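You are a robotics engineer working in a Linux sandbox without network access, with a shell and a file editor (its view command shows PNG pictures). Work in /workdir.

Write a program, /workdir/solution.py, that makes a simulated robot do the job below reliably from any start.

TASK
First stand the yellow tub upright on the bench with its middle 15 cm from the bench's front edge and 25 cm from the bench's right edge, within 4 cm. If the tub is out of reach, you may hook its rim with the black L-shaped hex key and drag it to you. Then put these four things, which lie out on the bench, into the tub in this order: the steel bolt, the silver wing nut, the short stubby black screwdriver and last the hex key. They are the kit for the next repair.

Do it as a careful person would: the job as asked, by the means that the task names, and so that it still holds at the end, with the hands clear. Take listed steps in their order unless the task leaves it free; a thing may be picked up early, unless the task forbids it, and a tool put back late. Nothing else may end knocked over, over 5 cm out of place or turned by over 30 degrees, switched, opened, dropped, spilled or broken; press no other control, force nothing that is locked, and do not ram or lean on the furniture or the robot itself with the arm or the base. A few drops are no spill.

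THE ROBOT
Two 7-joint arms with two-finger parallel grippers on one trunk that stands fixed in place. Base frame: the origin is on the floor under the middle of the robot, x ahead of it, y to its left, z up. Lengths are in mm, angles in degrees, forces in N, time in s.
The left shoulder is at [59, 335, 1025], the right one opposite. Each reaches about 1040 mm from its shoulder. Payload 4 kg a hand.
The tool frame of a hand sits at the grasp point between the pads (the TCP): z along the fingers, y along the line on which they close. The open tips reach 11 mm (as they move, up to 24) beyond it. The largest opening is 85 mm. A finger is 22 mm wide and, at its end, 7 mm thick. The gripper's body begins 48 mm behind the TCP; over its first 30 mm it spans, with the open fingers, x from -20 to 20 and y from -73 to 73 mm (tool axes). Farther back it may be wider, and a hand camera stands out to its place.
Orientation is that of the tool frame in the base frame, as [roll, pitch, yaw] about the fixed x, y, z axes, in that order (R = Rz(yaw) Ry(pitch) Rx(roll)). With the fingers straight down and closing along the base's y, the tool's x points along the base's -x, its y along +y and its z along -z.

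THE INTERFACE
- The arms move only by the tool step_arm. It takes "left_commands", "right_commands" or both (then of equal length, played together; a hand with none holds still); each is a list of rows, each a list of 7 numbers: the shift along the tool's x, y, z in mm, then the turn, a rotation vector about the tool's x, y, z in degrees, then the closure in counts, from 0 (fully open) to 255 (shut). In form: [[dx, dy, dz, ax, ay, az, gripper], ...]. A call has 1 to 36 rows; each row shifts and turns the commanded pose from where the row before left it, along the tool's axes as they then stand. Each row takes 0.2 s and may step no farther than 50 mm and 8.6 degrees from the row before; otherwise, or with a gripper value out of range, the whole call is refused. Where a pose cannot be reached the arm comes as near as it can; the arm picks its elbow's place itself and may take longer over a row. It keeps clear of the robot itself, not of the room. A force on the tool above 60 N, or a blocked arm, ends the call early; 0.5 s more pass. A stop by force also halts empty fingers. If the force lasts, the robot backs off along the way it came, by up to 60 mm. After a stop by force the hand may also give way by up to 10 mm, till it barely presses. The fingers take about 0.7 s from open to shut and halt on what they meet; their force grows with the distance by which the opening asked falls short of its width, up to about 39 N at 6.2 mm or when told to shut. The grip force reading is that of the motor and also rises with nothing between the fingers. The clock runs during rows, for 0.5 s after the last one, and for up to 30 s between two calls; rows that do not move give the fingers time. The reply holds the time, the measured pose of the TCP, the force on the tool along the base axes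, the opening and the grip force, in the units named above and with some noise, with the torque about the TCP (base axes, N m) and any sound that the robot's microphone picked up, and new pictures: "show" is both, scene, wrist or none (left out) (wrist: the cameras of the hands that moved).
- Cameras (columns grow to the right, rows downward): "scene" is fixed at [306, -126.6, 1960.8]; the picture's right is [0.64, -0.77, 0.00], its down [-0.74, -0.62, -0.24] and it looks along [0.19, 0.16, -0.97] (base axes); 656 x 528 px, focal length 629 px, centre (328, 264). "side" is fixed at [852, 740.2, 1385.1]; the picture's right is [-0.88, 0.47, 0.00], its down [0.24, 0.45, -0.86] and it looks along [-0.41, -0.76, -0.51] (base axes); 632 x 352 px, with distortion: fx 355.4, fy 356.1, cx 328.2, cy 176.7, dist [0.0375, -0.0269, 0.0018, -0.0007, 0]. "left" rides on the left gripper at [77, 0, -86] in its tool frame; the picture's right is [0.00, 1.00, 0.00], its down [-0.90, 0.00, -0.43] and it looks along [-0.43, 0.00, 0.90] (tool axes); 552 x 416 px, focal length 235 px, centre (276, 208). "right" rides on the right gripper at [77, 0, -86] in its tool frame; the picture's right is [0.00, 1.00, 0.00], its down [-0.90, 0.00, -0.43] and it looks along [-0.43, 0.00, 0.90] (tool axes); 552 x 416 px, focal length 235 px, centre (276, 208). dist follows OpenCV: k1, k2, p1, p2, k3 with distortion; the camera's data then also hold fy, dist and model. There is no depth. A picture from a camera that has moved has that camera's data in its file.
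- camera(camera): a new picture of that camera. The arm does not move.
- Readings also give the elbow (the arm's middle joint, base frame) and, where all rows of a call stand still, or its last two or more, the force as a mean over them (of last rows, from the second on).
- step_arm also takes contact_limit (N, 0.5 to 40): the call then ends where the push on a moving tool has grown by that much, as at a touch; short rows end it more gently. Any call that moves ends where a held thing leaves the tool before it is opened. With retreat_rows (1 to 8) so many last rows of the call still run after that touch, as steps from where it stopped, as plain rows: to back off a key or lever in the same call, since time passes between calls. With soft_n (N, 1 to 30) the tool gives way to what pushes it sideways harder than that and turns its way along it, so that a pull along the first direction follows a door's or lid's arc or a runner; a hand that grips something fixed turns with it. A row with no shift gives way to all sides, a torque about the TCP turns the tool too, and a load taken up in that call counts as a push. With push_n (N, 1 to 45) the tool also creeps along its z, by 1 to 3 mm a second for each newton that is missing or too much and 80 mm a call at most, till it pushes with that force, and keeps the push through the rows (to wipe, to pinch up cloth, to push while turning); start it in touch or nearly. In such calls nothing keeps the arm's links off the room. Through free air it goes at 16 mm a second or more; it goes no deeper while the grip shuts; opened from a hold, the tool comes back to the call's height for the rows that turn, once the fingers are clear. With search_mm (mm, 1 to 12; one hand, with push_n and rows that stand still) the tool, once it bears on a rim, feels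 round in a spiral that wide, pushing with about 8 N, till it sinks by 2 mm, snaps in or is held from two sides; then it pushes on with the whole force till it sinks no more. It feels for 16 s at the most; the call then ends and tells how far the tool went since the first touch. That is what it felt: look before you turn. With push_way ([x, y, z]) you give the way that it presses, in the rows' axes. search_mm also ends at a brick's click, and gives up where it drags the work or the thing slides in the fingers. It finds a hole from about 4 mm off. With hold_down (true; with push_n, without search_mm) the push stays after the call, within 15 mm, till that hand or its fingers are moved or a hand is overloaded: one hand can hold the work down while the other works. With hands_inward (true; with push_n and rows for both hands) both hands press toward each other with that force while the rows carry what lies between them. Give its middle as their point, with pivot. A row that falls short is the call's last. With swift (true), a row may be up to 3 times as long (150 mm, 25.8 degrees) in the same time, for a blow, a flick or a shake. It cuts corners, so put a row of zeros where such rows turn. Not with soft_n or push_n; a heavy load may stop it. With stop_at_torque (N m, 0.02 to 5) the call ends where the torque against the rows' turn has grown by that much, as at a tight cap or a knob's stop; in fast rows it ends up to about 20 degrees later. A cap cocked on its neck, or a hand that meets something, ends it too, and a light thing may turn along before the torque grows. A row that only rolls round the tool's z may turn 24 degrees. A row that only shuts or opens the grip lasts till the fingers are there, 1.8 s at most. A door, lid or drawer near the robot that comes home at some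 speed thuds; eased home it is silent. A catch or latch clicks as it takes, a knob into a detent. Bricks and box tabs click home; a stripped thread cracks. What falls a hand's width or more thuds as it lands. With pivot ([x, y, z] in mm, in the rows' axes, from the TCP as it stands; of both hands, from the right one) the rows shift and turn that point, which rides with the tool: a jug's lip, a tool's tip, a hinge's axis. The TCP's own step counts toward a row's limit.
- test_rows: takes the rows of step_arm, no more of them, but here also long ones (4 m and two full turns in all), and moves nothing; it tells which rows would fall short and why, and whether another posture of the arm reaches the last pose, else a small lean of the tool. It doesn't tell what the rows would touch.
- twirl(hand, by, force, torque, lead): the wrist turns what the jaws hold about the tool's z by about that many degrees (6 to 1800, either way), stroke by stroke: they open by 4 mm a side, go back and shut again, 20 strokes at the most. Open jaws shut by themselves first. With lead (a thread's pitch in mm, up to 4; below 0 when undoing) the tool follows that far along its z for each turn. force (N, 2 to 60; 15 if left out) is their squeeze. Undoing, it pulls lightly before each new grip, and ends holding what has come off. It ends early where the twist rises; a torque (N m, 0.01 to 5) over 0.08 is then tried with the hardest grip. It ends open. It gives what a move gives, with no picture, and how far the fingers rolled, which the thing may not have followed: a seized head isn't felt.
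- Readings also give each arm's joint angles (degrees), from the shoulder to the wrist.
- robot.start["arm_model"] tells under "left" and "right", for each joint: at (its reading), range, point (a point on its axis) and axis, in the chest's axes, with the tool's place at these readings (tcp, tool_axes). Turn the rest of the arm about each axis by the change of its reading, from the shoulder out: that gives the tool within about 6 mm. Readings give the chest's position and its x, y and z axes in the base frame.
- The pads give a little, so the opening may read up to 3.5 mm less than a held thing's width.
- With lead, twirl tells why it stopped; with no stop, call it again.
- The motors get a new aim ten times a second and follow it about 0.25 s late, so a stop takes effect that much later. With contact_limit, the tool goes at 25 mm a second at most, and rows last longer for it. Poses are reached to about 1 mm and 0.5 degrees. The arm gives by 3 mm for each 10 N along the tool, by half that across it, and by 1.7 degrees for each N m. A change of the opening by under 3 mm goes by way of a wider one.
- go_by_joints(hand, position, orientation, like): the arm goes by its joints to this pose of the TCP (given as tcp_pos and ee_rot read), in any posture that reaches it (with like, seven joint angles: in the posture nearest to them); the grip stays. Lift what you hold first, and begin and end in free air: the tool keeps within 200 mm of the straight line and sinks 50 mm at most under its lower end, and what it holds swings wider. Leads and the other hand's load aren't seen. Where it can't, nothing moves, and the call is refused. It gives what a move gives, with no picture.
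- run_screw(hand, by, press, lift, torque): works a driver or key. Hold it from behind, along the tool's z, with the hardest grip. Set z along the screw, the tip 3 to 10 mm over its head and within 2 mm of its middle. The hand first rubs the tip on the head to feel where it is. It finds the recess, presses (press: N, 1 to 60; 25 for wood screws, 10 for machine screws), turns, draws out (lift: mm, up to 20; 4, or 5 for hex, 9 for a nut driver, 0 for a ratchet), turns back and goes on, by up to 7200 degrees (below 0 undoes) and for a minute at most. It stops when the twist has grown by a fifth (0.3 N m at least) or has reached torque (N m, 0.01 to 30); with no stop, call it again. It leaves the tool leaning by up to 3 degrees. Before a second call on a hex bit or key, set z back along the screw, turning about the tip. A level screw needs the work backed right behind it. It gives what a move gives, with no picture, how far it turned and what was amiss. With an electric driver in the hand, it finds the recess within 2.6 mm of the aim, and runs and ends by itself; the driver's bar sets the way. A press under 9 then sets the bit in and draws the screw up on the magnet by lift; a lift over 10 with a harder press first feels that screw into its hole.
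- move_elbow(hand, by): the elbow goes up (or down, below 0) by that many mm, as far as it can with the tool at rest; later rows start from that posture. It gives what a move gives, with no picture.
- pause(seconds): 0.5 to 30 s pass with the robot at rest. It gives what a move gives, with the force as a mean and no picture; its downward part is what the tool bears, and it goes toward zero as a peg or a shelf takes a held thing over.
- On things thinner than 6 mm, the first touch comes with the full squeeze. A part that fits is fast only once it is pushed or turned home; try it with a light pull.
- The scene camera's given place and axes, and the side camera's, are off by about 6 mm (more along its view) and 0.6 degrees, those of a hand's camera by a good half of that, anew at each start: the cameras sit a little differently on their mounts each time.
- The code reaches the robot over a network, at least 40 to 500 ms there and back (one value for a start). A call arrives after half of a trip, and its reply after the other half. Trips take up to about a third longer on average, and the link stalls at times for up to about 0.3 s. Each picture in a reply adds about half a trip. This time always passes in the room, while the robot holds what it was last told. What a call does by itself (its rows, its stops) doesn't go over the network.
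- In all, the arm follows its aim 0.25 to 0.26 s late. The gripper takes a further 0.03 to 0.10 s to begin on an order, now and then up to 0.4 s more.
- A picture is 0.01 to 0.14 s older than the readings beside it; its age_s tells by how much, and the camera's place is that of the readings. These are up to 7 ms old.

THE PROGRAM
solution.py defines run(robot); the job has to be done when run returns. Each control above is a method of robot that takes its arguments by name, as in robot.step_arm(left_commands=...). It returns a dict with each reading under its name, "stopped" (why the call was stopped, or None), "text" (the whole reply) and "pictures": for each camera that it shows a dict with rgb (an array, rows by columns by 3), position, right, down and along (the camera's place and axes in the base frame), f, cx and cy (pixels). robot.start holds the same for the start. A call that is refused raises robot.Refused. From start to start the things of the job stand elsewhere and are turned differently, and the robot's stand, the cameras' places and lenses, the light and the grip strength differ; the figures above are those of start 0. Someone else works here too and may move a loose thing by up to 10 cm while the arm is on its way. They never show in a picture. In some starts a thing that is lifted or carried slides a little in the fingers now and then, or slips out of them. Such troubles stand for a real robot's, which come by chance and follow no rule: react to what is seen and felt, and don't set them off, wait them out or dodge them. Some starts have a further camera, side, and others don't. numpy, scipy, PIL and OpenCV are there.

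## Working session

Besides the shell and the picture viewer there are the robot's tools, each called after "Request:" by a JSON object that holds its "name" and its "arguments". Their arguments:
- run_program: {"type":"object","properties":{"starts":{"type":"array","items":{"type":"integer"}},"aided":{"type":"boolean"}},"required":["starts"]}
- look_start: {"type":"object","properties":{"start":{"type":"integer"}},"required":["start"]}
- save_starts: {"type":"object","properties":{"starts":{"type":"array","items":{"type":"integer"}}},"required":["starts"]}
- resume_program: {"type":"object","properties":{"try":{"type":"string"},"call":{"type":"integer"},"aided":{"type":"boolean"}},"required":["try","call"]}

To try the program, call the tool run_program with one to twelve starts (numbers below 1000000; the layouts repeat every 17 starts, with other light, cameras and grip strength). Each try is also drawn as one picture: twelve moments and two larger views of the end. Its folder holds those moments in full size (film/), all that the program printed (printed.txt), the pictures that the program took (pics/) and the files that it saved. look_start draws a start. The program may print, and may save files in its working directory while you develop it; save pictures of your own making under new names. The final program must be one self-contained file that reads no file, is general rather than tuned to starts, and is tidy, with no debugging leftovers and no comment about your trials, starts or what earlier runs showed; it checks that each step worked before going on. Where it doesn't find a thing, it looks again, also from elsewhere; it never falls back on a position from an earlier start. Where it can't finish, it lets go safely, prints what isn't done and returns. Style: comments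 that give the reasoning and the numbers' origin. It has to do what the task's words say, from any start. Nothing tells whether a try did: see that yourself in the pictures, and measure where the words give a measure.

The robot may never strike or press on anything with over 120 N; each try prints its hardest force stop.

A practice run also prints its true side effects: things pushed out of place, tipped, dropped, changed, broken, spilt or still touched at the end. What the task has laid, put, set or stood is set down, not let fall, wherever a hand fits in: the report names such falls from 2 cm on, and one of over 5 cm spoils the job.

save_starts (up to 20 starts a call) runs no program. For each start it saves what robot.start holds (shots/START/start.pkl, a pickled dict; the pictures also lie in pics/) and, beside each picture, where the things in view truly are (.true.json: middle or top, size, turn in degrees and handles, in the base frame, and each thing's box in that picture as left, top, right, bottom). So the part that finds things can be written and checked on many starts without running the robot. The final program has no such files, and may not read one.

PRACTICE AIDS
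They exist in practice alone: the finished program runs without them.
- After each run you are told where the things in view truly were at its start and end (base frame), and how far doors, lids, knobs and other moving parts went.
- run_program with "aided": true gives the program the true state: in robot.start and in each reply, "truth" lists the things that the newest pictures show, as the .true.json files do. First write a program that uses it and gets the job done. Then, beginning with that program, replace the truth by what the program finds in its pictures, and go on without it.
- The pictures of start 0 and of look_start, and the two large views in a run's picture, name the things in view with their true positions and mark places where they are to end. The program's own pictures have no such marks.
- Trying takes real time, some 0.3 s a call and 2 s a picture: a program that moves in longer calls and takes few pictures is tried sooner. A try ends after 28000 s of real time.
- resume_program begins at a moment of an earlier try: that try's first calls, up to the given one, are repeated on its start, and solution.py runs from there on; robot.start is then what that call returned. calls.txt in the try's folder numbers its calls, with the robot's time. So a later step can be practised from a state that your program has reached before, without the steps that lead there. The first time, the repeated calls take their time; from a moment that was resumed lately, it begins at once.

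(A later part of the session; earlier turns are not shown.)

View /workdir/v/a.png

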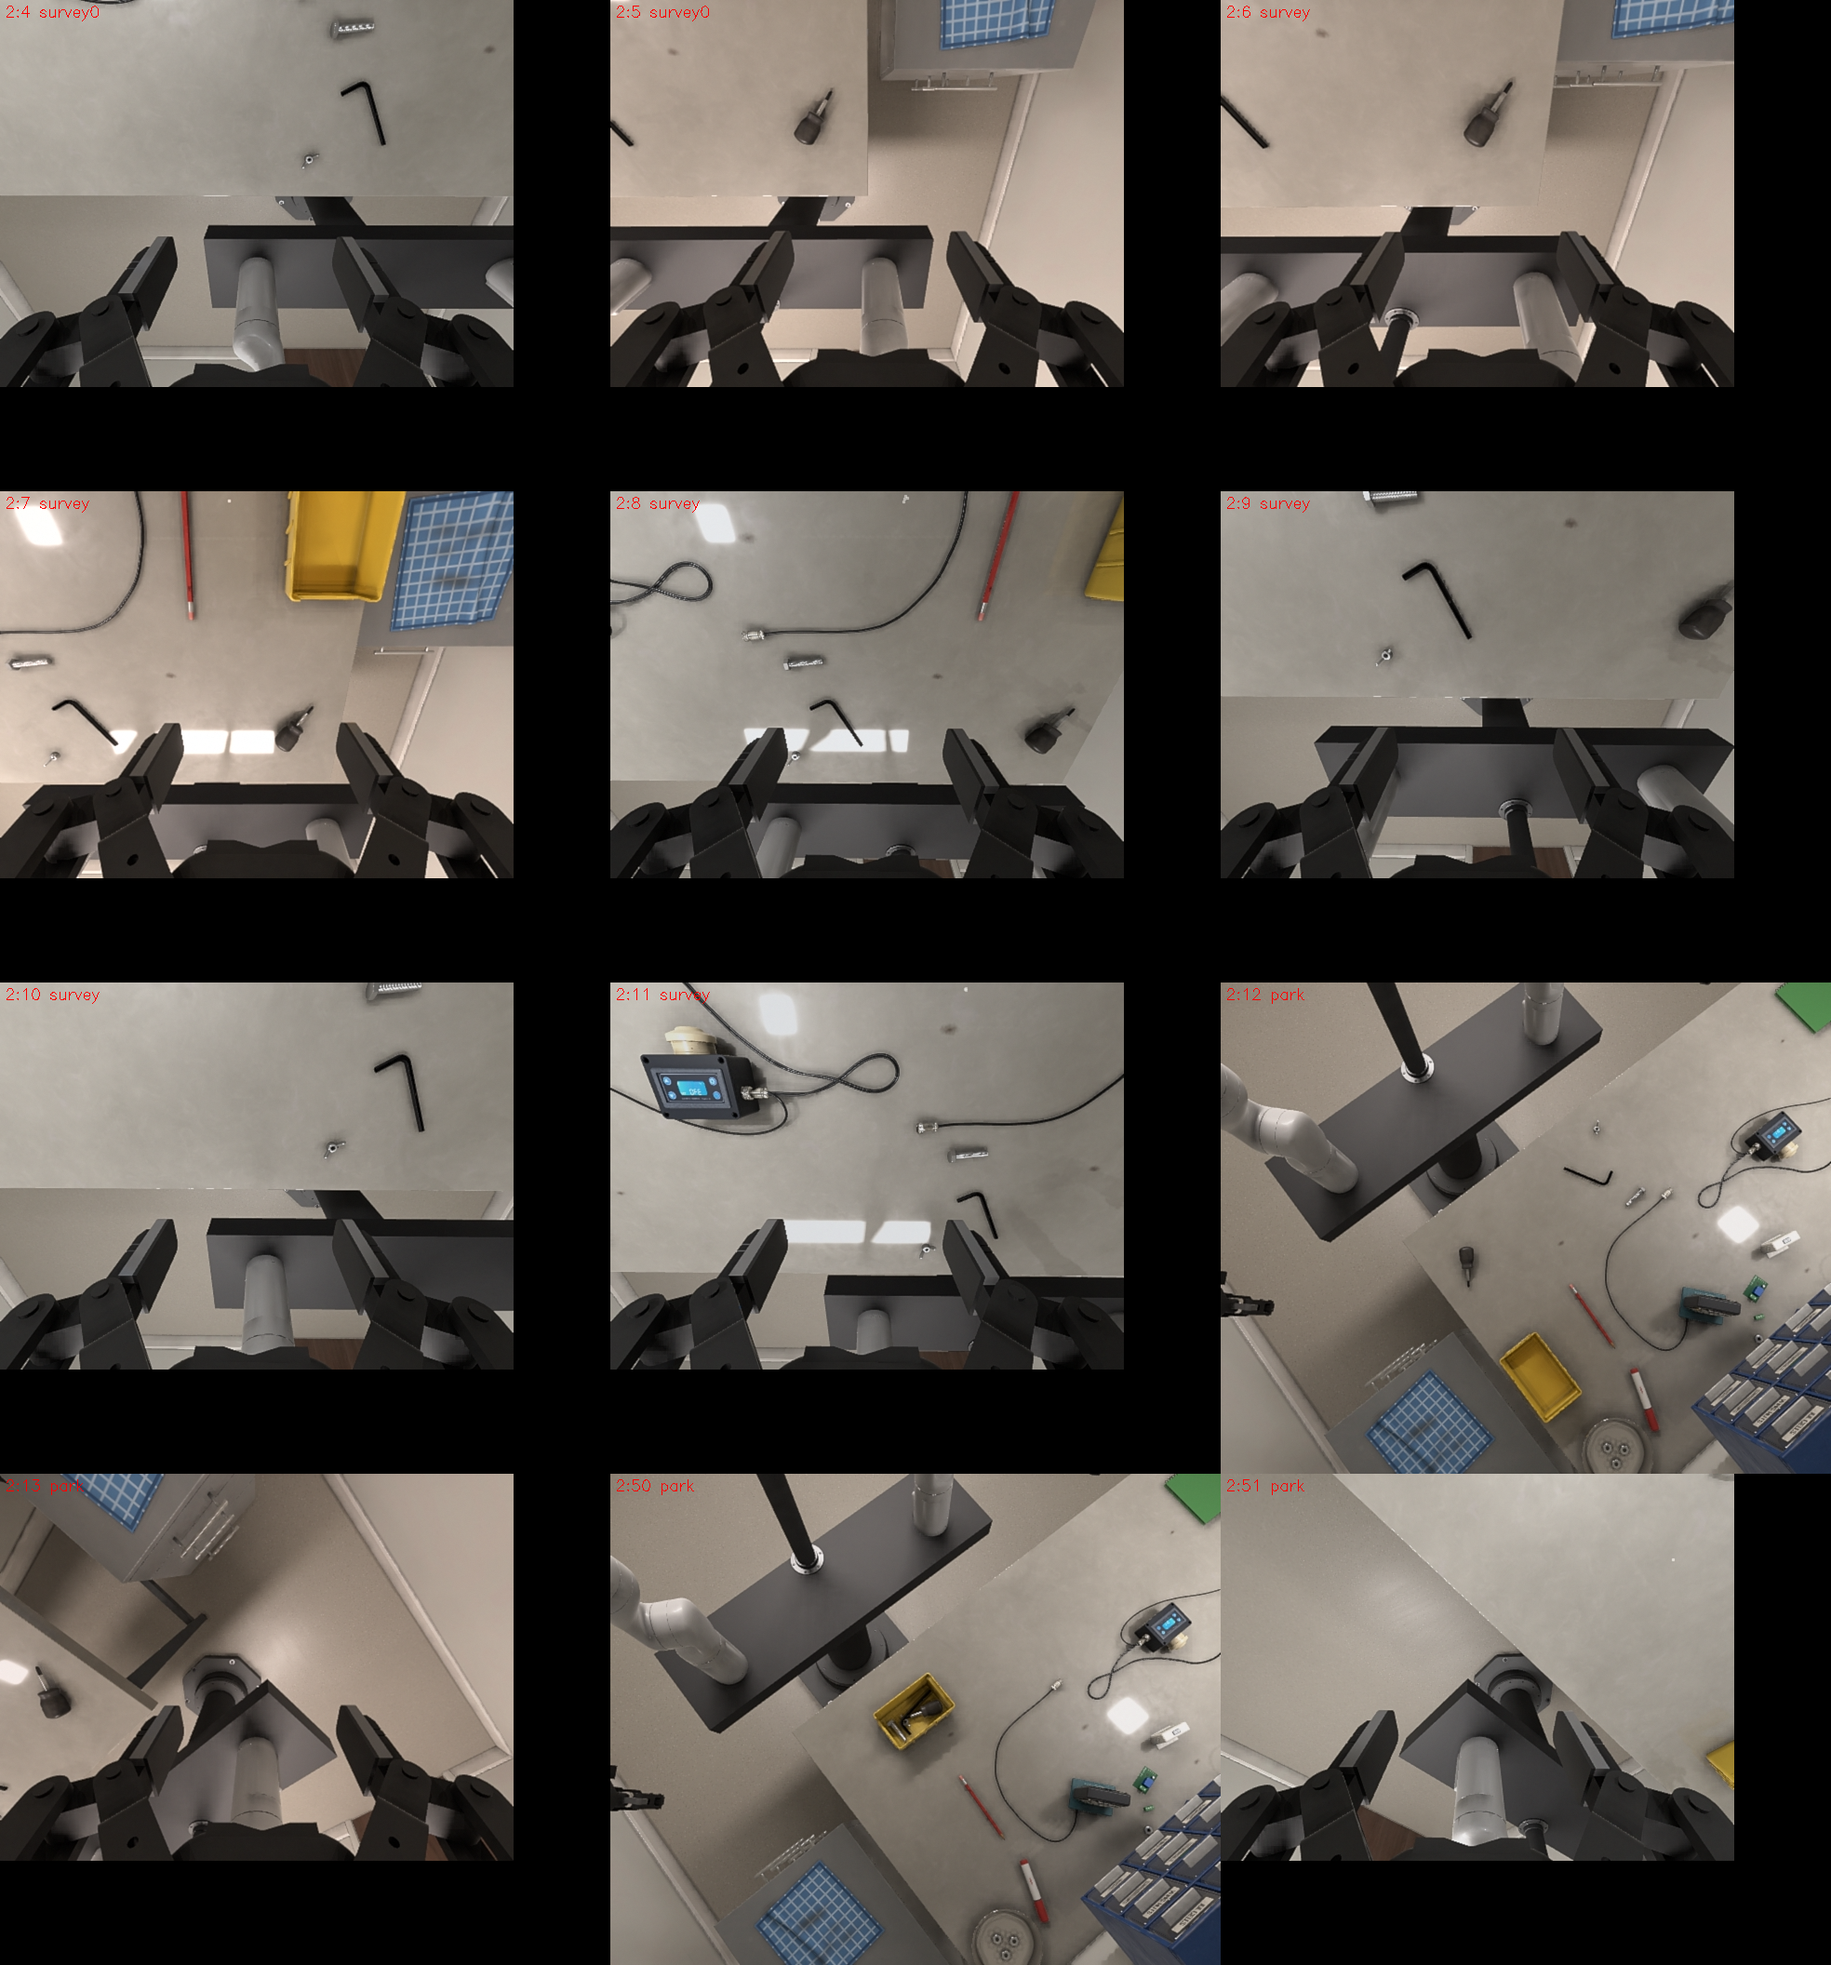

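View /workdir/start0/pics/000_scene.png

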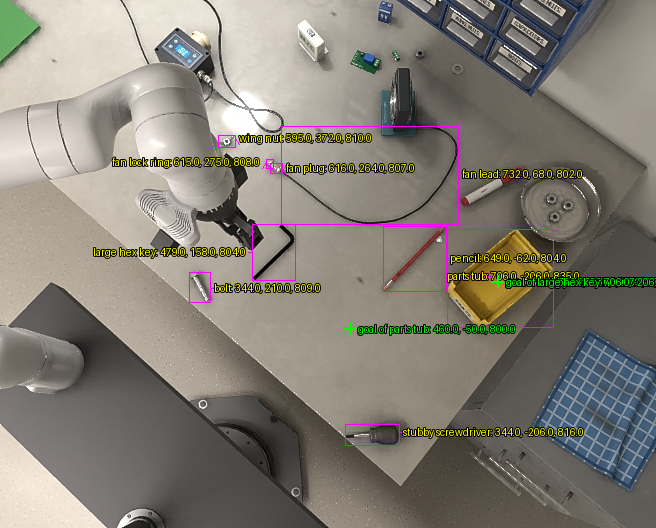

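Request:
{"name": "run_program", "arguments": {"starts": [7,8,9,10,11,12], "aided": true}}

```text
start 7: the program ran to its end; ended at 234 s after 89 calls; force stops 0; side effects: none; picture: runs/008_start7/film.png
truly, at the start (base frame, mm): parts tub middle [756.0, -230.0, 835.0], turned -90.0 degrees; work bench top [750.0, 500.0, 800.0], turned -90.0 degrees; bolt middle [520.0, 213.0, 809.0], turned -75.0 degrees; wing nut middle [386.0, 127.0, 810.0], turned -61.0 degrees; stubby screwdriver middle [399.0, -286.0, 816.0], turned 170.0 degrees; large hex key middle [599.0, 80.0, 804.0], turned -114.0 degrees
truly, at the end (base frame, mm): parts tub middle [515.0, -100.0, 835.0], turned -1.0 degrees; work bench top [750.0, 500.0, 800.0], turned -90.0 degrees; bolt middle [518.0, -153.0, 813.0], turned 0.0 degrees; wing nut middle [515.0, -127.0, 814.0], turned 167.0 degrees; stubby screwdriver middle [529.0, -78.0, 820.0], turned -113.0 degrees; large hex key middle [521.0, -85.0, 809.0], turned -80.0 degrees
truly, parts that move: fan lock ring turns from 0 (shut) to 360 (open) degrees: 360 at the start, 360 to 360 on the way, 360 at the end; bottom right small parts cabinet drawer slides from 0 (shut) to 125 (open) mm: 0 at the start, 0 to 0 on the way, 0 at the end; fan rotor turns from 0 (shut) to 360 (open) degrees: -0 at the start, -0 to -0 on the way, -0 at the end; third right small parts cabinet drawer slides from 0 (shut) to 125 (open) mm: 0 at the start, 0 to 0 on the way, 0 at the end; sensor housing slides from 0 (shut) to 0 (open) mm: 0 at the start, 0 to 0 on the way, 0 at the end; power button slides from 0 (shut) to 1 (open) mm: -0 at the start, -0 to -0 on the way, -0 at the end; heater lock ring turns from 0 (shut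) to 360 (open) degrees: 0 at the start, 0 to 0 on the way, 0 at the end; settings button slides from 0 (shut) to 1 (open) mm: -0 at the start, -0 to -0 on the way, -0 at the end
24.6] w 8.5 39.3 [-0.3, -0.3, 0.3] [-0.35, -0.1, 0.01] []
214.3 large hex key lift left [578.  78. 910.] -112 -> [576.7, 77.9, 910.1] w 8.5 38.4 [1.0, 0.5, -0.6] [-0.01, 0.4, -0.4] []
    truth moved large hex key [597.0, 81.0, 804.0] -> [596.0, 80.0, 889.0] -112.0 0 [886.0, 893.0]
217.4 large hex key carry left [514. -96. 910.] -80 -> [512.0, -97.0, 908.7] w 8.5 38.7 [-0.2, 1.0, -0.8] [-0.01, -0.16, -0.42] []
    truth moved large hex key [596.0, 80.0, 889.0] -> [527.0, -85.0, 888.0] -80.0 0 [884.0, 892.0]
221.5 large hex key set left [514. -96. 823.] -80 -> [510.8, -97.6, 840.5] w 8.5 38.6 [0.0, -0.2, 0.2] None ['stopped in row 3 (left hand): the force on the tool changed ']
    truth moved large hex key [527.0, -85.0, 888.0] -> [526.0, -85.0, 820.0] -80.0 0 [816.0, 823.0]
223.1 large hex key open left [511. -98. 842.] -80 -> [511.8, -96.6, 841.9] w 17.4 0.0 [0.5, 0.2, 0.2] [0.2, -0.42, 0.21] []
    truth moved stubby screwdriver [525.0, -81.0, 820.0] -> [529.0, -79.0, 820.0] -114.0 4 [801.0, 840.0]
    truth moved large hex key [526.0, -85.0, 820.0] -> [522.0, -85.0, 809.0] -80.0 18 [793.0, 824.0]
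224.9 large hex key out left [514. -96. 920.] -80 -> [514.9, -94.6, 919.5] w 17.4 0.1 [-0.5, 0.5, 0.0] [-0.01, 0.21, 1.1] []
227.1 large hex key check left [471. -59. 980.] -44 -> [472.0, -58.5, 981.9] w 85.1 0.1 [0.3, 0.2, 0.6] [-0.51, 0.04, 0.14] []
228.7 up left [472. -58. 982.] -44 -> [473.5, -57.9, 983.1] w 85.1 0.0 [0.6, 0.5, -0.1] [-0.19, -0.21, -0.13] []
233.3 park left [ 300.  560. 1050.] 43 -> [300.1, 561.2, 1054.3] w 85.1 0.1 [0.4, -0.3, 0.4] [-0.25, 0.64, 0.38] []

start 8: the program ran to its end; ended at 194 s after 83 calls; force stops 0; side effects: none; picture: runs/008_start8/film.png
truly, at the start (base frame, mm): parts tub middle [758.0, -230.0, 835.0], turned -90.0 degrees; work bench top [750.0, 500.0, 800.0], turned -90.0 degrees; bolt middle [646.0, -45.0, 809.0], turned 104.0 degrees; wing nut middle [551.0, 277.0, 810.0], turned 92.0 degrees; stubby screwdriver middle [415.0, -264.0, 816.0], turned 33.0 degrees; large hex key middle [529.0, 158.0, 804.0], turned -89.0 degrees; fan plug middle [666.0, 214.0, 807.0], turned 11.0 degrees; fan lock ring middle [665.0, 225.0, 808.0], turned to 360.0 degrees (shut 0.0, open 360.0)
truly, at the end (base frame, mm): parts tub middle [487.0, -56.0, 835.0], turned 0.0 degrees; work bench top [750.0, 500.0, 800.0], turned -90.0 degrees; bolt middle [491.0, -111.0, 813.0], turned 1.0 degrees; wing nut middle [487.0, -80.0, 814.0], turned 179.0 degrees; stubby screwdriver middle [499.0, -31.0, 821.0], turned -111.0 degrees; large hex key middle [491.0, -38.0, 809.0], turned -82.0 degrees
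truly, parts that move: fan lock ring turns from 0 (shut) to 360 (open) degrees: 360 at the start, 360 to 360 on the way, 360 at the end; bottom right small parts cabinet drawer slides from 0 (shut) to 125 (open) mm: 0 at the start, 0 to 0 on the way, 0 at the end; fan rotor turns from 0 (shut) to 360 (open) degrees: -0 at the start, -0 to -0 on the way, -0 at the end; third right small parts cabinet drawer slides from 0 (shut) to 125 (open) mm: 0 at the start, 0 to 0 on the way, 0 at the end; sensor housing slides from 0 (shut) to 0 (open) mm: 0 at the start, 0 to 0 on the way, 0 at the end; power button slides from 0 (shut) to 1 (open) mm: -0 at the start, -0 to -0 on the way, -0 at the end; heater lock ring turns from 0 (shut) to 360 (open) degrees: 0 at the start, 0 to 0 on the way, 0 at the end; settings button slides from 0 (shut) to 1 (open) mm: -0 at the start, -0 to -0 on the way, -0 at the end
.2, -0.5, -0.4] None []
176.2 large hex key close left [512. 148. 825.] -89 -> [512.0, 147.9, 824.8] w 8.9 39.9 [0.3, 0.2, -0.3] [-0.05, 0.11, 0.03] []
178.1 large hex key lift left [512. 148. 910.] -89 -> [511.5, 147.8, 910.7] w 8.9 39.5 [0.0, 0.2, -0.1] [-0.06, 0.19, -0.13] []
    truth moved large hex key [529.0, 158.0, 804.0] -> [528.0, 157.0, 889.0] -89.0 0 [886.0, 893.0]
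180.9 large hex key carry left [485. -51. 910.] -80 -> [484.2, -50.6, 909.0] w 8.9 40.2 [0.4, 0.3, 0.0] [-0.2, -0.55, -0.46] []
    truth moved large hex key [528.0, 157.0, 889.0] -> [500.0, -38.0, 888.0] -81.0 0 [884.0, 891.0]
184.3 large hex key set left [485. -51. 823.] -80 -> [484.7, -50.5, 848.2] w 8.9 40.1 [-0.3, -0.2, -1.0] None ['stopped in row 3 (left hand): the force on the tool changed ']
    truth moved large hex key [500.0, -38.0, 888.0] -> [500.0, -38.0, 827.0] -81.0 0 [823.0, 831.0]
185.7 large hex key open left [485. -50. 849.] -80 -> [484.5, -50.6, 849.4] w 18.6 0.0 [-0.3, 1.2, -0.8] [-0.25, 0.02, 0.05] []
    truth moved large hex key [500.0, -38.0, 827.0] -> [491.0, -38.0, 809.0] -82.0 23 [790.0, 828.0]
187.1 large hex key out left [485. -51. 920.] -80 -> [485.1, -51.1, 921.2] w 18.6 0.1 [-0.8, -0.4, -0.5] [-0.34, 0.11, 0.57] []
189.1 large hex key check left [441. -15. 980.] -43 -> [440.4, -16.3, 980.5] w 85.1 0.2 [-0.7, -0.3, -0.3] [-0.56, -0.17, 0.17] []
190.3 up left [440. -16. 980.] -43 -> [440.7, -16.2, 981.4] w 85.1 0.2 [-0.6, -0.2, 0.1] [0.08, 0.2, -0.05] []
194.3 park left [ 300.  560. 1050.] 43 -> [296.8, 559.8, 1051.4] w 85.1 0.0 [0.7, 0.0, -0.3] [-0.14, 0.58, -0.17] []

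start 9: the program ran to its end; ended at 271 s after 115 calls; force stops 0; side effects: none; picture: runs/008_start9/film.png
truly, at the start (base frame, mm): parts tub middle [762.0, -212.0, 835.0], turned 104.0 degrees; work bench top [750.0, 550.0, 800.0], turned -90.0 degrees; bolt middle [459.0, 64.0, 809.0], turned -2.0 degrees; wing nut middle [397.0, 300.0, 810.0], turned -122.0 degrees; stubby screwdriver middle [445.0, -254.0, 816.0], turned 25.0 degrees; large hex key middle [446.0, 190.0, 804.0], turned 175.0 degrees; fan plug middle [666.0, 264.0, 807.0], turned 11.0 degrees
truly, at the end (base frame, mm): parts tub middle [538.0, 103.0, 835.0], turned -13.0 degrees; work bench top [750.0, 550.0, 800.0], turned -90.0 degrees; bolt middle [511.0, 47.0, 809.0], turned -5.0 degrees; wing nut middle [514.0, 80.0, 815.0], turned 151.0 degrees; stubby screwdriver middle [551.0, 121.0, 820.0], turned -121.0 degrees; large hex key middle [504.0, 113.0, 808.0], turned -81.0 degrees
truly, parts that move: bottom right small parts cabinet drawer slides from 0 (shut) to 125 (open) mm: 0 at the start, 0 to 0 on the way, 0 at the end; fan rotor turns from 0 (shut) to 360 (open) degrees: -0 at the start, -0 to -0 on the way, -0 at the end; third right small parts cabinet drawer slides from 0 (shut) to 125 (open) mm: 0 at the start, 0 to 0 on the way, 0 at the end; sensor housing slides from 0 (shut) to 0 (open) mm: 0 at the start, 0 to 0 on the way, 0 at the end; fan lock ring turns from 0 (shut) to 360 (open) degrees: 360 at the start, 360 to 360 on the way, 360 at the end; power button slides from 0 (shut) to 1 (open) mm: -0 at the start, -0 to -0 on the way, -0 at the end; heater lock ring turns from 0 (shut) to 360 (open) degrees: 0 at the start,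 0 to 0 on the way, 0 at the end; settings button slides from 0 (shut) to 1 (open) mm: -0 at the start, -0 to -0 on the way, -0 at the end
   truth moved stubby screwdriver [559.0, 126.0, 829.0] -> [563.0, 122.0, 820.0] -120.0 6 [799.0, 842.0]
    truth moved large hex key [529.0, 111.0, 812.0] -> [517.0, 113.0, 808.0] -80.0 168 [797.0, 820.0]
255.2 large hex key carry left [513.  96. 910.] -90 -> [513.4, 95.9, 910.3] w 35.0 9.4 [-0.2, 0.1, -0.1] [-0.08, -0.27, 0.22] []
258.5 large hex key set left [513.  96. 823.] -90 -> [512.8, 96.5, 861.7] w 35.0 9.4 [0.1, 0.3, 0.8] None ['stopped in row 2 (left hand): the force on the tool changed ']
260.5 large hex key open left [513.  96. 863.] -90 -> [514.8, 96.2, 865.7] w 48.6 0.0 [2.3, -0.2, 6.1] [1.57, 0.11, 5.61] []
    truth moved parts tub [551.0, 104.0, 835.0] -> [540.0, 103.0, 835.0] -12.0 0 [800.0, 870.0]
    truth moved bolt [525.0, 46.0, 809.0] -> [514.0, 46.0, 809.0] -4.0 172 [797.0, 822.0]
    truth moved wing nut [528.0, 80.0, 815.0] -> [516.0, 80.0, 815.0] 152.0 50 [794.0, 836.0]
    truth moved stubby screwdriver [563.0, 122.0, 820.0] -> [553.0, 122.0, 820.0] -121.0 6 [799.0, 842.0]
    truth moved large hex key [517.0, 113.0, 808.0] -> [506.0, 113.0, 808.0] -81.0 169 [797.0, 819.0]
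262.8 large hex key out left [513.  96. 920.] -90 -> [513.9, 94.1, 918.6] w 44.2 0.0 [0.3, -0.2, 1.1] [-0.1, 0.05, 0.37] []
266.0 large hex key check left [459. 119. 980.] -28 -> [459.1, 118.3, 979.2] w 85.0 0.1 [0.1, 0.7, 0.3] [0.05, -0.16, 0.19] []
267.5 up left [459. 118. 979.] -28 -> [458.8, 117.7, 978.1] w 85.0 0.0 [0.8, -0.3, -1.1] [0.05, 0.06, -0.2] []
271.0 park left [ 300.  560. 1050.] 43 -> [299.2, 561.1, 1049.1] w 85.0 0.1 [0.3, -0.5, -1.0] [-0.36, 0.58, 0.42] []

start 10: the program ran to its end; ended at 279 s after 156 calls; force stops 0; side effects: pencil was pushed out of place; picture: runs/008_start10/film.png
truly, at the start (base frame, mm): parts tub middle [784.0, -215.0, 835.0], turned 176.0 degrees; bolt middle [776.0, 287.0, 809.0], turned -173.0 degrees; wing nut middle [521.0, 271.0, 810.0], turned 137.0 degrees; stubby screwdriver middle [454.0, -240.0, 816.0], turned -103.0 degrees; large hex key middle [640.0, 135.0, 804.0], turned -138.0 degrees
truly, at the end (base frame, mm): parts tub middle [864.0, -223.0, 835.0], turned 176.0 degrees; bolt middle [776.0, 287.0, 809.0], turned -173.0 degrees; wing nut middle [521.0, 271.0, 810.0], turned 137.0 degrees; stubby screwdriver middle [765.0, -152.0, 816.0], turned 21.0 degrees; large hex key middle [790.0, -56.0, 810.0], turned 127.0 degrees
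truly, parts that move: fan lock ring turns from 0 (shut) to 360 (open) degrees: 360 at the start, 360 to 360 on the way, 360 at the end; heater lock ring turns from 0 (shut) to 360 (open) degrees: 0 at the start, 0 to 0 on the way, 0 at the end; sensor housing slides from 0 (shut) to 0 (open) mm: 0 at the start, 0 to 0 on the way, 0 at the end; fan rotor turns from 0 (shut) to 360 (open) degrees: -0 at the start, -0 to -0 on the way, -0 at the end; bottom right small parts cabinet drawer slides from 0 (shut) to 125 (open) mm: 0 at the start, 0 to 0 on the way, 0 at the end
2, 0.3] None ['right hand out of reach, approached as far as the arm can: row 1 (row 1: joint 4 at its end (1 is at the shoulder); short by 4.0 mm and 4.0 degrees)']
269.3 large hex key pre right [798. -37. 900.] 307 -> [739.1, -117.7, 914.0] w 85.2 0.0 [-0.3, 0.1, -0.8] None ['right hand out of reach, approached as far as the arm can: row 1 (row 1: joint 4 at its end (1 is at the shoulder); short by 32.0 mm and 2.0 degrees)']
270.4 large hex key low right [798. -37. 850.] 307 -> [740.1, -113.7, 911.6] w 27.7 0.0 [0.4, 0.5, -0.5] None ['right hand out of reach, approached as far as the arm can: row 1 (row 1: joint 4 at its end (1 is at the shoulder); short by 36.0 mm and 2.0 degrees)']
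271.3 large hex key down right [798. -37. 825.] 307 -> [740.8, -111.6, 907.5] w 27.7 0.1 [-0.5, -0.4, 0.8] None ['right hand out of reach, approached as far as the arm can: row 1 (row 1: joint 4 at its end (1 is at the shoulder); short by 27.0 mm and 2.0 degrees)']
272.7 large hex key close right [798. -37. 825.] 307 -> [742.0, -109.3, 903.9] w 0.0 20.3 [0.6, -0.7, -0.3] None ['right hand out of reach, approached as far as the arm can: row 1 (row 1: joint 4 at its end (1 is at the shoulder); short by 26.0 mm and 2.0 degrees)']
273.5 up right [ 742. -109.  960.] 18 -> [741.3, -109.8, 907.0] w 0.0 20.9 [0.0, 0.2, -0.2] None ['right hand out of reach, approached as far as the arm can: row 1 (row 1: joint 4 at its end (1 is at the shoulder); short by 4.0 mm and 4.0 degrees)']
278.7 park right [ 300. -560. 1050.] -43 -> [300.4, -561.6, 1051.1] w 85.0 0.2 [-0.6, 0.2, 0.5] [-0.21, -0.11, -0.16] []

start 11: the program ran to its end; ended at 212 s after 84 calls; force stops 0; side effects: none; picture: runs/008_start11/film.png
truly, at the start (base frame, mm): parts tub middle [710.0, -194.0, 835.0], turned -16.0 degrees; bolt middle [461.0, 193.0, 809.0], turned 166.0 degrees; wing nut middle [437.0, 249.0, 810.0], turned -93.0 degrees; stubby screwdriver middle [550.0, -204.0, 816.0], turned 25.0 degrees; large hex key middle [374.0, 163.0, 804.0], turned 109.0 degrees; fan plug middle [616.0, 264.0, 807.0], turned 11.0 degrees; fan lock ring middle [615.0, 275.0, 808.0], turned to 360.0 degrees (shut 0.0, open 360.0); pencil middle [654.0, -62.0, 804.0], turned -4.0 degrees; fan lead middle [732.0, 68.0, 802.0]
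truly, at the end (base frame, mm): parts tub middle [461.0, -50.0, 835.0], turned -1.0 degrees; bolt middle [459.0, -102.0, 813.0], turned 178.0 degrees; wing nut middle [459.0, -76.0, 814.0], turned 3.0 degrees; stubby screwdriver middle [469.0, -30.0, 821.0], turned -110.0 degrees; large hex key middle [460.0, -34.0, 809.0], turned -79.0 degrees; heater lead middle [645.0, 622.0, 805.0]; heater plug middle [664.0, 487.0, 832.0], turned 104.0 degrees; thermostat middle [670.0, 550.0, 828.0], turned -90.0 degrees
truly, parts that move: fan lock ring turns from 0 (shut) to 360 (open) degrees: 360 at the start, 360 to 360 on the way, 360 at the end; bottom right small parts cabinet drawer slides from 0 (shut) to 125 (open) mm: 0 at the start, 0 to 0 on the way, 0 at the end; fan rotor turns from 0 (shut) to 360 (open) degrees: -0 at the start, -0 to -0 on the way, -0 at the end; bottom third small parts cabinet drawer slides from 0 (shut) to 125 (open) mm: 0 at the start, 0 to 0 on the way, 0 at the end; third third small parts cabinet drawer slides from 0 (shut) to 125 (open) mm: 0 at the start, 0 to 0 on the way, 0 at the end; bottom second small parts cabinet drawer slides from 0 (shut) to 125 (open) mm: 0 at the start, 0 to 0 on the way, 0 at the end; sensor housing slides from 0 (shut) to 0 (open) mm: 0 at the start, 0 to 0 on the way, 0 at the end; power button slides from 0 (shut) to 1 (open) mm: -0 at the start, -0 to -0 on the way, -0 at the end
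] w 27.6 0.0 [0.0, 0.1, 0.3] None []
189.2 large hex key close left [387. 178. 825.] 109 -> [386.3, 177.9, 825.3] w 8.6 28.2 [0.6, -0.2, 0.4] [0.39, 0.22, 0.15] []
191.2 large hex key lift left [387. 178. 910.] 109 -> [386.4, 178.2, 911.3] w 8.6 28.5 [0.7, -0.2, -0.8] [-0.14, -0.41, -0.07] []
    truth moved large hex key [373.0, 163.0, 804.0] -> [373.0, 163.0, 890.0] 109.0 0 [886.0, 893.0]
197.6 large hex key carry left [461. -45. 910.] -81 -> [459.4, -44.9, 912.4] w 8.6 28.8 [0.3, 0.7, 0.3] [-0.1, -0.26, -0.23] []
    truth moved large hex key [373.0, 163.0, 890.0] -> [475.0, -32.0, 890.0] -81.0 1 [886.0, 895.0]
201.0 large hex key set left [461. -45. 823.] -81 -> [459.6, -45.7, 854.1] w 8.6 28.5 [0.1, 0.5, -0.5] None ['stopped in row 3 (left hand): the force on the tool changed ']
    truth moved large hex key [475.0, -32.0, 890.0] -> [475.0, -33.0, 832.0] -81.0 1 [827.0, 837.0]
202.5 large hex key open left [460. -46. 855.] -81 -> [459.4, -45.8, 855.6] w 17.4 0.1 [0.0, -0.5, -0.6] [0.03, -0.05, 0.3] []
    truth moved large hex key [475.0, -33.0, 832.0] -> [460.0, -34.0, 809.0] -79.0 25 [789.0, 829.0]
204.0 large hex key out left [461. -45. 920.] -81 -> [461.1, -45.7, 919.2] w 17.4 0.0 [1.1, 0.0, 0.0] [0.09, 0.24, 0.72] []
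206.1 large hex key check left [418.  -8. 980.] -44 -> [417.1, -8.7, 979.7] w 85.3 0.0 [0.7, 0.4, -1.1] [-0.18, 0.22, 0.7] []
207.5 up left [417.  -9. 980.] -44 -> [417.2, -8.7, 979.5] w 85.3 0.2 [0.5, 0.7, -0.5] [-0.08, 0.36, 0.05] []
211.5 park left [ 300.  560. 1050.] 43 -> [301.1, 560.8, 1050.6] w 85.3 0.1 [-0.2, 0.0, -0.3] [-0.01, 0.54, 0.1] []

start 12: the program ran to its end; ended at 195 s after 87 calls; force stops 0; side effects: none; picture: runs/008_start12/film.png
truly, at the start (base frame, mm): parts tub middle [731.0, -211.0, 835.0], turned 89.0 degrees; bolt middle [621.0, 83.0, 809.0], turned -100.0 degrees; wing nut middle [467.0, 203.0, 810.0], turned -70.0 degrees; stubby screwdriver middle [452.0, -296.0, 816.0], turned 20.0 degrees; large hex key middle [384.0, 32.0, 804.0], turned -104.0 degrees
truly, at the end (base frame, mm): parts tub middle [510.0, -101.0, 835.0], turned 180.0 degrees; bolt middle [512.0, -48.0, 813.0], turned -3.0 degrees; wing nut middle [509.0, -74.0, 814.0], turned 5.0 degrees; stubby screwdriver middle [499.0, -120.0, 821.0], turned 71.0 degrees; large hex key middle [509.0, -119.0, 809.0], turned 103.0 degrees
truly, parts that move: fan lock ring turns from 0 (shut) to 360 (open) degrees: 360 at the start, 360 to 360 on the way, 360 at the end; heater lock ring turns from 0 (shut) to 360 (open) degrees: 0 at the start, 0 to 0 on the way, 0 at the end; sensor housing slides from 0 (shut) to 0 (open) mm: 0 at the start, 0 to 0 on the way, 0 at the end; power button slides from 0 (shut) to 1 (open) mm: -0 at the start, -0 to -0 on the way, -0 at the end; settings button slides from 0 (shut) to 1 (open) mm: -0 at the start, -0 to -0 on the way, -0 at the end; down arrow button slides from 0 (shut) to 1 (open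) mm: -0 at the start, -0 to -0 on the way, -0 at the end; up arrow button slides from 0 (shut) to 1 (open) mm: -0 at the start, -0 to -0 on the way, -0 at the end; fan rotor turns from 0 (shut) to 360 (open) degrees: -0 at the start, -0 to -0 on the way, -0 at the end
e hex key close right [365.  27. 825.] 76 -> [365.0, 24.3, 824.3] w 8.9 36.9 [0.7, -0.4, 0.2] [0.5, 0.02, 0.66] []
175.6 large hex key lift right [365.  27. 910.] 76 -> [364.5, 24.5, 908.6] w 8.9 36.4 [-0.6, -0.6, 0.5] [-0.19, 0.12, -0.15] []
    truth moved large hex key [385.0, 32.0, 804.0] -> [384.0, 32.0, 888.0] -104.0 0 [884.0, 892.0]
180.8 large hex key carry right [ 511. -106.  910.] 280 -> [511.2, -108.1, 908.8] w 8.9 37.2 [0.0, 0.4, -0.4] [-0.01, -0.06, -0.88] []
    truth moved large hex key [384.0, 32.0, 888.0] -> [496.0, -123.0, 888.0] 100.0 1 [884.0, 893.0]
184.0 large hex key set right [ 511. -106.  823.] 280 -> [510.9, -107.3, 854.3] w 8.9 36.4 [-0.2, -0.2, 0.4] None ['stopped in row 3 (right hand): the force on the tool changed']
    truth moved large hex key [496.0, -123.0, 888.0] -> [496.0, -122.0, 834.0] 100.0 1 [829.0, 838.0]
185.4 large hex key open right [ 511. -107.  855.] 280 -> [510.5, -107.4, 855.4] w 18.6 0.1 [-0.7, 0.6, -0.3] [-0.17, -0.24, 0.46] []
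    truth moved large hex key [496.0, -122.0, 834.0] -> [509.0, -119.0, 809.0] 103.0 23 [790.0, 828.0]
186.8 large hex key out right [ 511. -106.  920.] 280 -> [511.3, -107.3, 919.3] w 18.6 0.2 [-0.1, -0.1, 0.0] [-0.21, 0.01, 0.77] []
190.7 large hex key check right [ 458. -129.  980.] 27 -> [457.2, -129.7, 979.4] w 85.0 0.1 [0.3, -0.2, -0.6] [-0.01, -0.14, -0.13] []
192.0 up right [ 457. -130.  979.] 27 -> [456.8, -130.8, 978.4] w 85.0 0.1 [0.4, 0.4, 0.1] [-0.37, -0.21, -0.13] []
195.3 park right [ 300. -560. 1050.] -43 -> [299.2, -560.7, 1048.4] w 85.0 0.0 [0.5, -0.5, -0.1] [-0.21, -0.51, 0.41] []
```

```bash
cd /workdir && grep -v '^$' runs/008_start10/printed.txt | sed -n 12,32p | cut -c1-210; echo ======; grep -v '^$' runs/008_start9/printed.txt | sed -n 13,125p | grep -E 'truth|stopped|left the|close|tub' | cut -c1-200; echo =====;  grep -v '^$' runs/008_start7/printed.txt | grep -E 'left the|close' | cut -c1-160
```

```text
31.0 survey left [ 510.  350. 1040.] 0 -> [510.4, 351.2, 1038.2] w 85.2 0.2 [0.3, -0.5, -0.4] [-0.02, 0.35, -0.15] []
32.4 up left [ 510.  351. 1038.] 2 -> [510.4, 352.1, 1037.2] w 85.2 0.1 [0.2, 0.3, -0.6] [0.2, 0.3, 0.07] []
35.0 park left [ 300.  560. 1050.] 43 -> [299.7, 560.0, 1049.1] w 85.2 0.0 [0.3, 0.2, -0.1] [-0.61, 0.26, -0.16] []
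36.2 up right [ 300. -561. 1050.] -43 -> [299.8, -560.9, 1050.1] w 85.1 0.1 [0.1, -0.4, 0.5] [-0.03, -0.04, 0.1] []
37.5 park right [ 300. -560. 1050.] -43 -> [299.8, -560.9, 1050.1] w 85.1 0.1 [0.2, -0.2, 0.7] [-0.13, 0.17, 0.07] []
tub grasp (np.float64(18.77489382665489), 1, 0, 5)
41.5 tub look right [ 732. -224.  969.] 9 -> [731.5, -223.8, 969.6] w 85.1 0.1 [0.2, -0.1, -0.4] [0.38, 0.12, 0.38] []
44.8 tub pre right [ 737. -212.  915.] 86 -> [736.9, -212.6, 915.7] w 39.5 0.1 [-0.1, 0.7, -0.2] [0.03, 0.06, -0.21] []
    truth moved parts tub [784.0, -215.0, 835.0] -> [859.0, -223.0, 835.0] 178.0 0 [800.0, 870.0]
46.6 tub pre right [ 812. -221.  915.] 88 -> [765.1, -216.2, 915.2] w 39.5 0.1 [-0.5, 0.8, -0.7] None ['right hand out of reach, approached as far as the arm can: row 1 (row 1: joint 4 at its end (1 is at the s
47.6 tub down right [ 812. -221.  864.] 88 -> [768.1, -217.2, 910.8] w 39.5 0.0 [0.5, 0.3, 0.5] None ['right hand out of reach, approached as far as the arm can: row 1 (row 1: joint 4 at its end (1 is at the sh
48.5 tub close right [ 812. -221.  864.] 88 -> [769.9, -216.6, 906.9] w 0.0 20.2 [-0.3, 0.1, -0.6] None ['right hand out of reach, approached as far as the arm can: row 1 (row 1: joint 4 at its end (1 is at the
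49.4 tub lift right [ 812. -221.  905.] 88 -> [770.4, -217.9, 905.7] w 0.0 20.4 [0.2, -1.3, 0.6] None ['right hand out of reach, approached as far as the arm can: row 1 (row 1: joint 4 at its end (1 is at the s
53.3 tub carry right [512. -50. 905.] 90 -> [512.1, -50.7, 904.8] w 0.0 19.7 [-0.9, 0.0, 0.0] [-0.1, 0.03, 0.04] []
56.0 tub set right [512. -50. 855.] 90 -> [512.1, -50.7, 854.3] w 0.0 19.9 [0.0, -0.2, -0.5] None []
57.4 tub open right [512. -51. 854.] 90 -> [512.2, -51.8, 854.5] w 30.0 0.1 [0.3, -0.9, -0.2] [-0.25, 0.03, 0.0] []
59.1 tub up right [512. -50. 940.] 90 -> [511.4, -51.3, 939.8] w 30.0 0.0 [0.2, -0.9, -0.5] [-0.03, -0.15, 0.45] []
61.9 tub check right [517. -75. 990.] 30 -> [516.2, -75.8, 990.5] w 84.7 0.0 [-0.3, 0.0, 0.5] [0.43, -0.13, -0.08] []
{'name': 'parts tub', 'centre': [859.0, -223.0, 835.0], 'size': [100.0, 160.0, 70.0], 'yaw': 178.0, 'tilt': 0, 'foot_top_z': [800.0, 870.0], 'handles': [[861.0, -147.0, 834.0]]}
63.4 up right [516. -76. 930.] 30 -> [515.8, -77.6, 929.9] w 84.7 0.1 [0.2, -0.2, 0.0] [0.12, 0.07, -0.34] []
66.0 bolt look right [746. 261. 930.] 41 -> [627.0, 89.1, 929.2] w 84.7 0.0 [-0.2, -0.3, 0.7] None ['right hand out of reach, approached as far as the arm can: row 6 (row 6: joint 4 at its end (1 is at the shou
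======
tub grasp (np.float64(19.237631850331166), 1, 0, 5)
49.8 tub look right [ 703. -222.  974.] 10 -> [704.4, -224.2, 976.6] w 85.2 0.0 [1.6, 0.1, 0.6] [0.7, 0.21, 0.41] []
51.7 tub pre right [ 751. -166.  915.] 14 -> [750.2, -166.6, 916.4] w 39.8 0.1 [0.3, 0.2, 0.8] [0.61, 0.19, -0.29] []
54.6 tub down right [ 751. -166.  864.] 14 -> [749.5, -165.5, 865.9] w 39.8 0.1 [-0.3, 0.5, -0.2] None []
56.8 tub close right [ 751. -166.  864.] 14 -> [749.9, -166.2, 867.4] w 3.1 24.3 [1.3, -0.7, 2.0] [0.27, -0.33, 1.72] []
58.5 tub lift right [ 751. -166.  905.] 14 -> [750.5, -166.5, 904.8] w 3.1 24.7 [-0.5, 0.0, -1.3] [0.07, -0.01, -1.29] []
    truth moved parts tub [762.0, -212.0, 836.0] -> [762.0, -212.0, 871.0] 104.0 3 [834.0, 908.0]
62.4 tub carry right [462. -50. 905.] 90 -> [462.3, -50.6, 905.7] w 3.1 24.4 [-0.5, 0.4, -1.7] [-0.42, 0.43, -1.35] []
    truth moved parts tub [762.0, -212.0, 871.0] -> [509.0, -50.0, 867.0] 180.0 3 [829.0, 906.0]
65.0 tub set right [462. -50. 855.] 90 -> [462.8, -50.6, 874.9] w 3.1 25.1 [0.1, -1.6, -0.8] None ['stopped in row 2 (right hand): the force on the tool changed']
    truth moved parts tub [509.0, -50.0, 867.0] -> [510.0, -51.0, 837.0] 180.0 2 [800.0, 874.0]
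66.5 tub open right [463. -51. 875.] 90 -> [462.3, -50.3, 874.6] w 29.9 0.1 [-0.9, -0.7, -0.3] [-0.15, -0.14, -0.02] []
68.1 tub up right [462. -50. 940.] 90 -> [463.1, -50.1, 938.8] w 29.9 0.1 [0.5, 0.0, 1.1] [-0.09, -0.24, 0.46] []
70.8 tub check right [468. -77. 990.] 32 -> [468.8, -77.6, 991.0] w 85.4 0.0 [0.4, 0.1, 0.9] [0.18, -0.17, 0.41] []
{'name': 'parts tub', 'centre': [509.0, -50.0, 835.0], 'size': [100.0, 160.0, 70.0], 'yaw': -180.0, 'tilt': 0, 'foot_top_z': [800.0, 870.0], 'handles': [[509.0, 27.0, 834.0]]}
    truth moved parts tub [509.0, -50.0, 835.0] -> [570.0, -41.0, 835.0] -152.0 0 [800.0, 870.0]
    truth moved pencil [699.0, -62.0, 804.0] -> [726.0, -64.0, 804.0] -5.0 0 [800.0, 808.0]
82.7 bolt close right [456.  64. 826.] -2 -> [455.5, 63.4, 826.1] w 9.4 29.1 [-0.1, 0.4, 0.2] [0.03, -0.07, 0.36] []
    truth moved bolt [459.0, 63.0, 809.0] -> [459.0, 64.0, 894.0] -3.0 2 [885.0, 903.0]
    truth moved bolt [459.0, 64.0, 894.0] -> [512.0, 2.0, 893.0] -1.0 2 [884.0, 902.0]
88.9 bolt set right [509.   2. 824.] 0 -> [508.7, 2.5, 894.1] w 9.4 28.6 [0.8, -0.2, 0.0] None ['stopped in row 1 (right hand): the force on the tool changed']
    truth moved bolt [512.0, 2.0, 893.0] -> [512.0, 2.0, 877.0] -1.0 2 [868.0, 886.0]
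    truth moved bolt [512.0, 2.0, 877.0] -> [498.0, 1.0, 849.0] -23.0 84 [819.0, 879.0]
    truth moved parts tub [567.0, -40.0, 835.0] -> [571.0, -38.0, 836.0] -150.0 1 [800.0, 872.0]
    truth moved bolt [498.0, 1.0, 849.0] -> [538.0, 8.0, 809.0] -170.0 172 [796.0, 822.0]
103.2 bolt down right [495.   2. 826.] -21 -> [496.2, 4.6, 861.8] w 30.2 0.4 [0.0, 0.1, 2.2] None ['stopped in row 1 (right hand): the force on the tool changed']
104.9 bolt close right [495.   2. 826.] -21 -> [499.7, 6.9, 860.4] w 26.1 29.0 [-7.2, -3.6, 53.0] [-7.98, -4.01, 53.83] []
    truth moved parts tub [572.0, -37.0, 835.0] -> [579.0, -32.0, 837.0] -146.0 2 [800.0, 875.0]
    truth moved bolt [539.0, 9.0, 809.0] -> [544.0, 11.0, 810.0] -166.0 171 [796.0, 823.0]
    truth moved pencil [726.0, -64.0, 804.0] -> [733.0, -61.0, 804.0] -9.0 18 [799.0, 809.0]
    truth moved parts tub [579.0, -32.0, 837.0] -> [546.0, 66.0, 840.0] -64.0 5 [800.0, 881.0]
    truth moved bolt [544.0, 11.0, 810.0] -> [487.0, 34.0, 817.0] -69.0 177 [806.0, 827.0]
    truth moved parts tub [546.0, 66.0, 840.0] -> [529.0, 92.0, 878.0] -17.0 4 [840.0, 917.0]
    truth moved bolt [487.0, 34.0, 817.0] -> [512.0, 28.0, 853.0] -21.0 176 [842.0, 863.0]
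112.2 bolt set right [542.   5. 824.] 29 -> [541.2, 4.1, 869.2] w 4.3 25.9 [0.5, -0.6, -1.7] None ['stopped in row 2 (right hand): the force on the tool changed']
    truth moved parts tub [529.0, 92.0, 878.0] -> [527.0, 91.0, 838.0] -17.0 4 [800.0, 877.0]
    truth moved bolt [512.0, 28.0, 853.0] -> [511.0, 27.0, 813.0] -21.0 176 [802.0, 824.0]
    truth moved bolt [511.0, 27.0, 813.0] -> [510.0, 28.0, 809.0] -21.0 172 [797.0, 822.0]
135.9 wing nut close left [397. 300. 826.] 58 -> [397.5, 298.5, 826.8] w 12.4 28.6 [0.1, -0.4, 0.6] [-0.07, -0.08, 0.06] []
    truth moved wing nut [398.0, 299.0, 810.0] -> [398.0, 299.0, 894.0] -123.0 0 [885.0, 904.0]
    truth moved wing nut [398.0, 299.0, 894.0] -> [520.0, 67.0, 893.0] 163.0 1 [883.0, 903.0]
146.0 wing nut set left [521.  68. 824.] 343 -> [519.7, 67.6, 832.5] w 12.4 28.7 [-0.6, -0.6, 1.2] None ['stopped in row 3 (left hand): the force on the tool changed ']
    truth moved wing nut [520.0, 67.0, 893.0] -> [521.0, 67.0, 814.0] 163.0 0 [804.0, 823.0]
161.2 stubby screwdriver look right [ 406. -262.  930.] 12 -> [406.9, -261.5, 930.8] w 85.2 0.1 [0.1, -0.5, 0.3] [0.39, 0.71, 0.03] []
167.1 stubby screwdriver pre right [ 460. -247.  900.] 205 -> [461.2, -244.7, 901.5] w 85.2 0.1 [-0.3, 0.0, -0.4] [0.14, -0.03, 0.14] []
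168.8 stubby screwdriver low right [ 460. -247.  850.] 205 -> [460.5, -245.4, 851.5] w 30.2 0.1 [0.4, -1.2, -0.9] [0.56, 0.21, -0.33] []
170.3 stubby screwdriver down right [ 460. -247.  833.] 205 -> [459.9, -245.5, 834.1] w 30.0 0.1 [-0.1, -0.4, 0.5] None []
172.5 stubby screwdriver close right [ 460. -247.  833.] 205 -> [460.0, -245.6, 834.5] w 5.9 27.7 [0.0, -0.6, 0.2] [0.03, 0.03, 0.08] []
174.7 stubby screwdriver lift right [ 460. -247.  918.] 205 -> [460.8, -245.2, 918.7] w 5.9 28.0 [0.4, -0.4, -0.6] [-0.11, -0.16, -0.29] []
    truth moved stubby screwdriver [445.0, -253.0, 816.0] -> [445.0, -253.0, 901.0] 27.0 0 [884.0, 917.0]
181.6 stubby screwdriver carry right [532.  96. 918.] 53 -> [532.6, 97.7, 917.8] w 5.9 27.7 [-0.8, -0.1, -0.7] [0.14, 0.13, -0.75] []
    truth moved stubby screwdriver [445.0, -253.0, 901.0] -> [543.0, 111.0, 900.0] -125.0 1 [882.0, 917.0]
186.0 stubby screwdriver set right [532.  96. 831.] 53 -> [532.2, 97.0, 839.5] w 5.9 27.3 [0.2, 0.7, 1.2] None ['stopped in row 3 (right hand): the force on the tool changed']
    truth moved stubby screwdriver [543.0, 111.0, 900.0] -> [542.0, 111.0, 821.0] -125.0 2 [803.0, 839.0]
187.5 stubby screwdriver open right [532.  97. 840.] 53 -> [532.2, 97.8, 840.3] w 15.0 0.0 [-0.5, 0.0, -0.2] [0.07, 0.24, -0.22] []
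189.2 stubby screwdriver out right [532.  96. 920.] 53 -> [533.0, 96.8, 919.1] w 15.0 0.1 [1.0, 0.3, 0.4] [-0.36, -0.22, 0.65] []
191.0 stubby screwdriver check right [484.  52. 980.] 42 -> [483.0, 51.6, 981.6] w 85.3 0.1 [-0.4, 1.1, -0.8] [-0.1, -0.11, 0.0] []
209.8 large hex key close left [438. 208. 825.] 355 -> [435.4, 208.9, 825.5] w 8.7 29.1 [0.2, -0.6, 0.7] [0.23, -0.05, 0.63] []
    truth moved large hex key [446.0, 191.0, 804.0] -> [448.0, 191.0, 890.0] 174.0 0 [886.0, 894.0]
215.7 large hex key carry left [530.  97. 910.] 83 -> [531.0, 96.4, 909.3] w 0.0 23.6 [-0.6, 0.4, -0.6] [-0.07, -0.63, -0.41] ['stopped in row 14 (left hand): the held thing left the tool; the command
    truth moved large hex key [448.0, 191.0, 890.0] -> [510.0, 96.0, 809.0] -73.0 140 [782.0, 837.0]
=====
57.8 tub close right [ 756. -278.  864.] 0 -> [755.1, -275.8, 866.3] w 2.7 33.9 [0.5, 0.7, 3.4] [-0.12, 0.27, 2.01] []
92.1 bolt close left [519. 216. 826.] -75 -> [517.2, 216.5, 826.9] w 9.6 38.5 [0.7, -1.0, -0.4] [0.12, -0.26, 0.02] []
131.1 wing nut close right [386. 127. 826.] 119 -> [386.3, 126.4, 826.3] w 12.6 38.4 [-0.1, 0.4, 0.6] [0.07, -0.2, 0.33] []
160.2 stubby screwdriver close right [ 382. -283.  833.] 350 -> [383.1, -283.6, 832.9] w 6.0 37.9 [-0.5, -0.2, 0.4] [-0.12, -0.28, 0.07] []
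197.6 large hex key close left [579.  78. 825.] -114 -> [578.2, 77.4, 831.0] w 0.1 28.9 [-0.6, 0.0, 6.8] [-0.62, 0.16, 5.63] []
198.8 up left [578.  77. 930.] -26 -> [576.2, 78.3, 835.1] w 0.1 30.9 [-0.8, -0.4, 1.1] None ['stopped in row 3 (left hand): the held thing left the tool; the c
212.1 large hex key close left [578.  78. 825.] -112 -> [577.4, 79.3, 824.6] w 8.5 39.3 [-0.3, -0.3, 0.3] [-0.35, -0.1, 0.01] []
```

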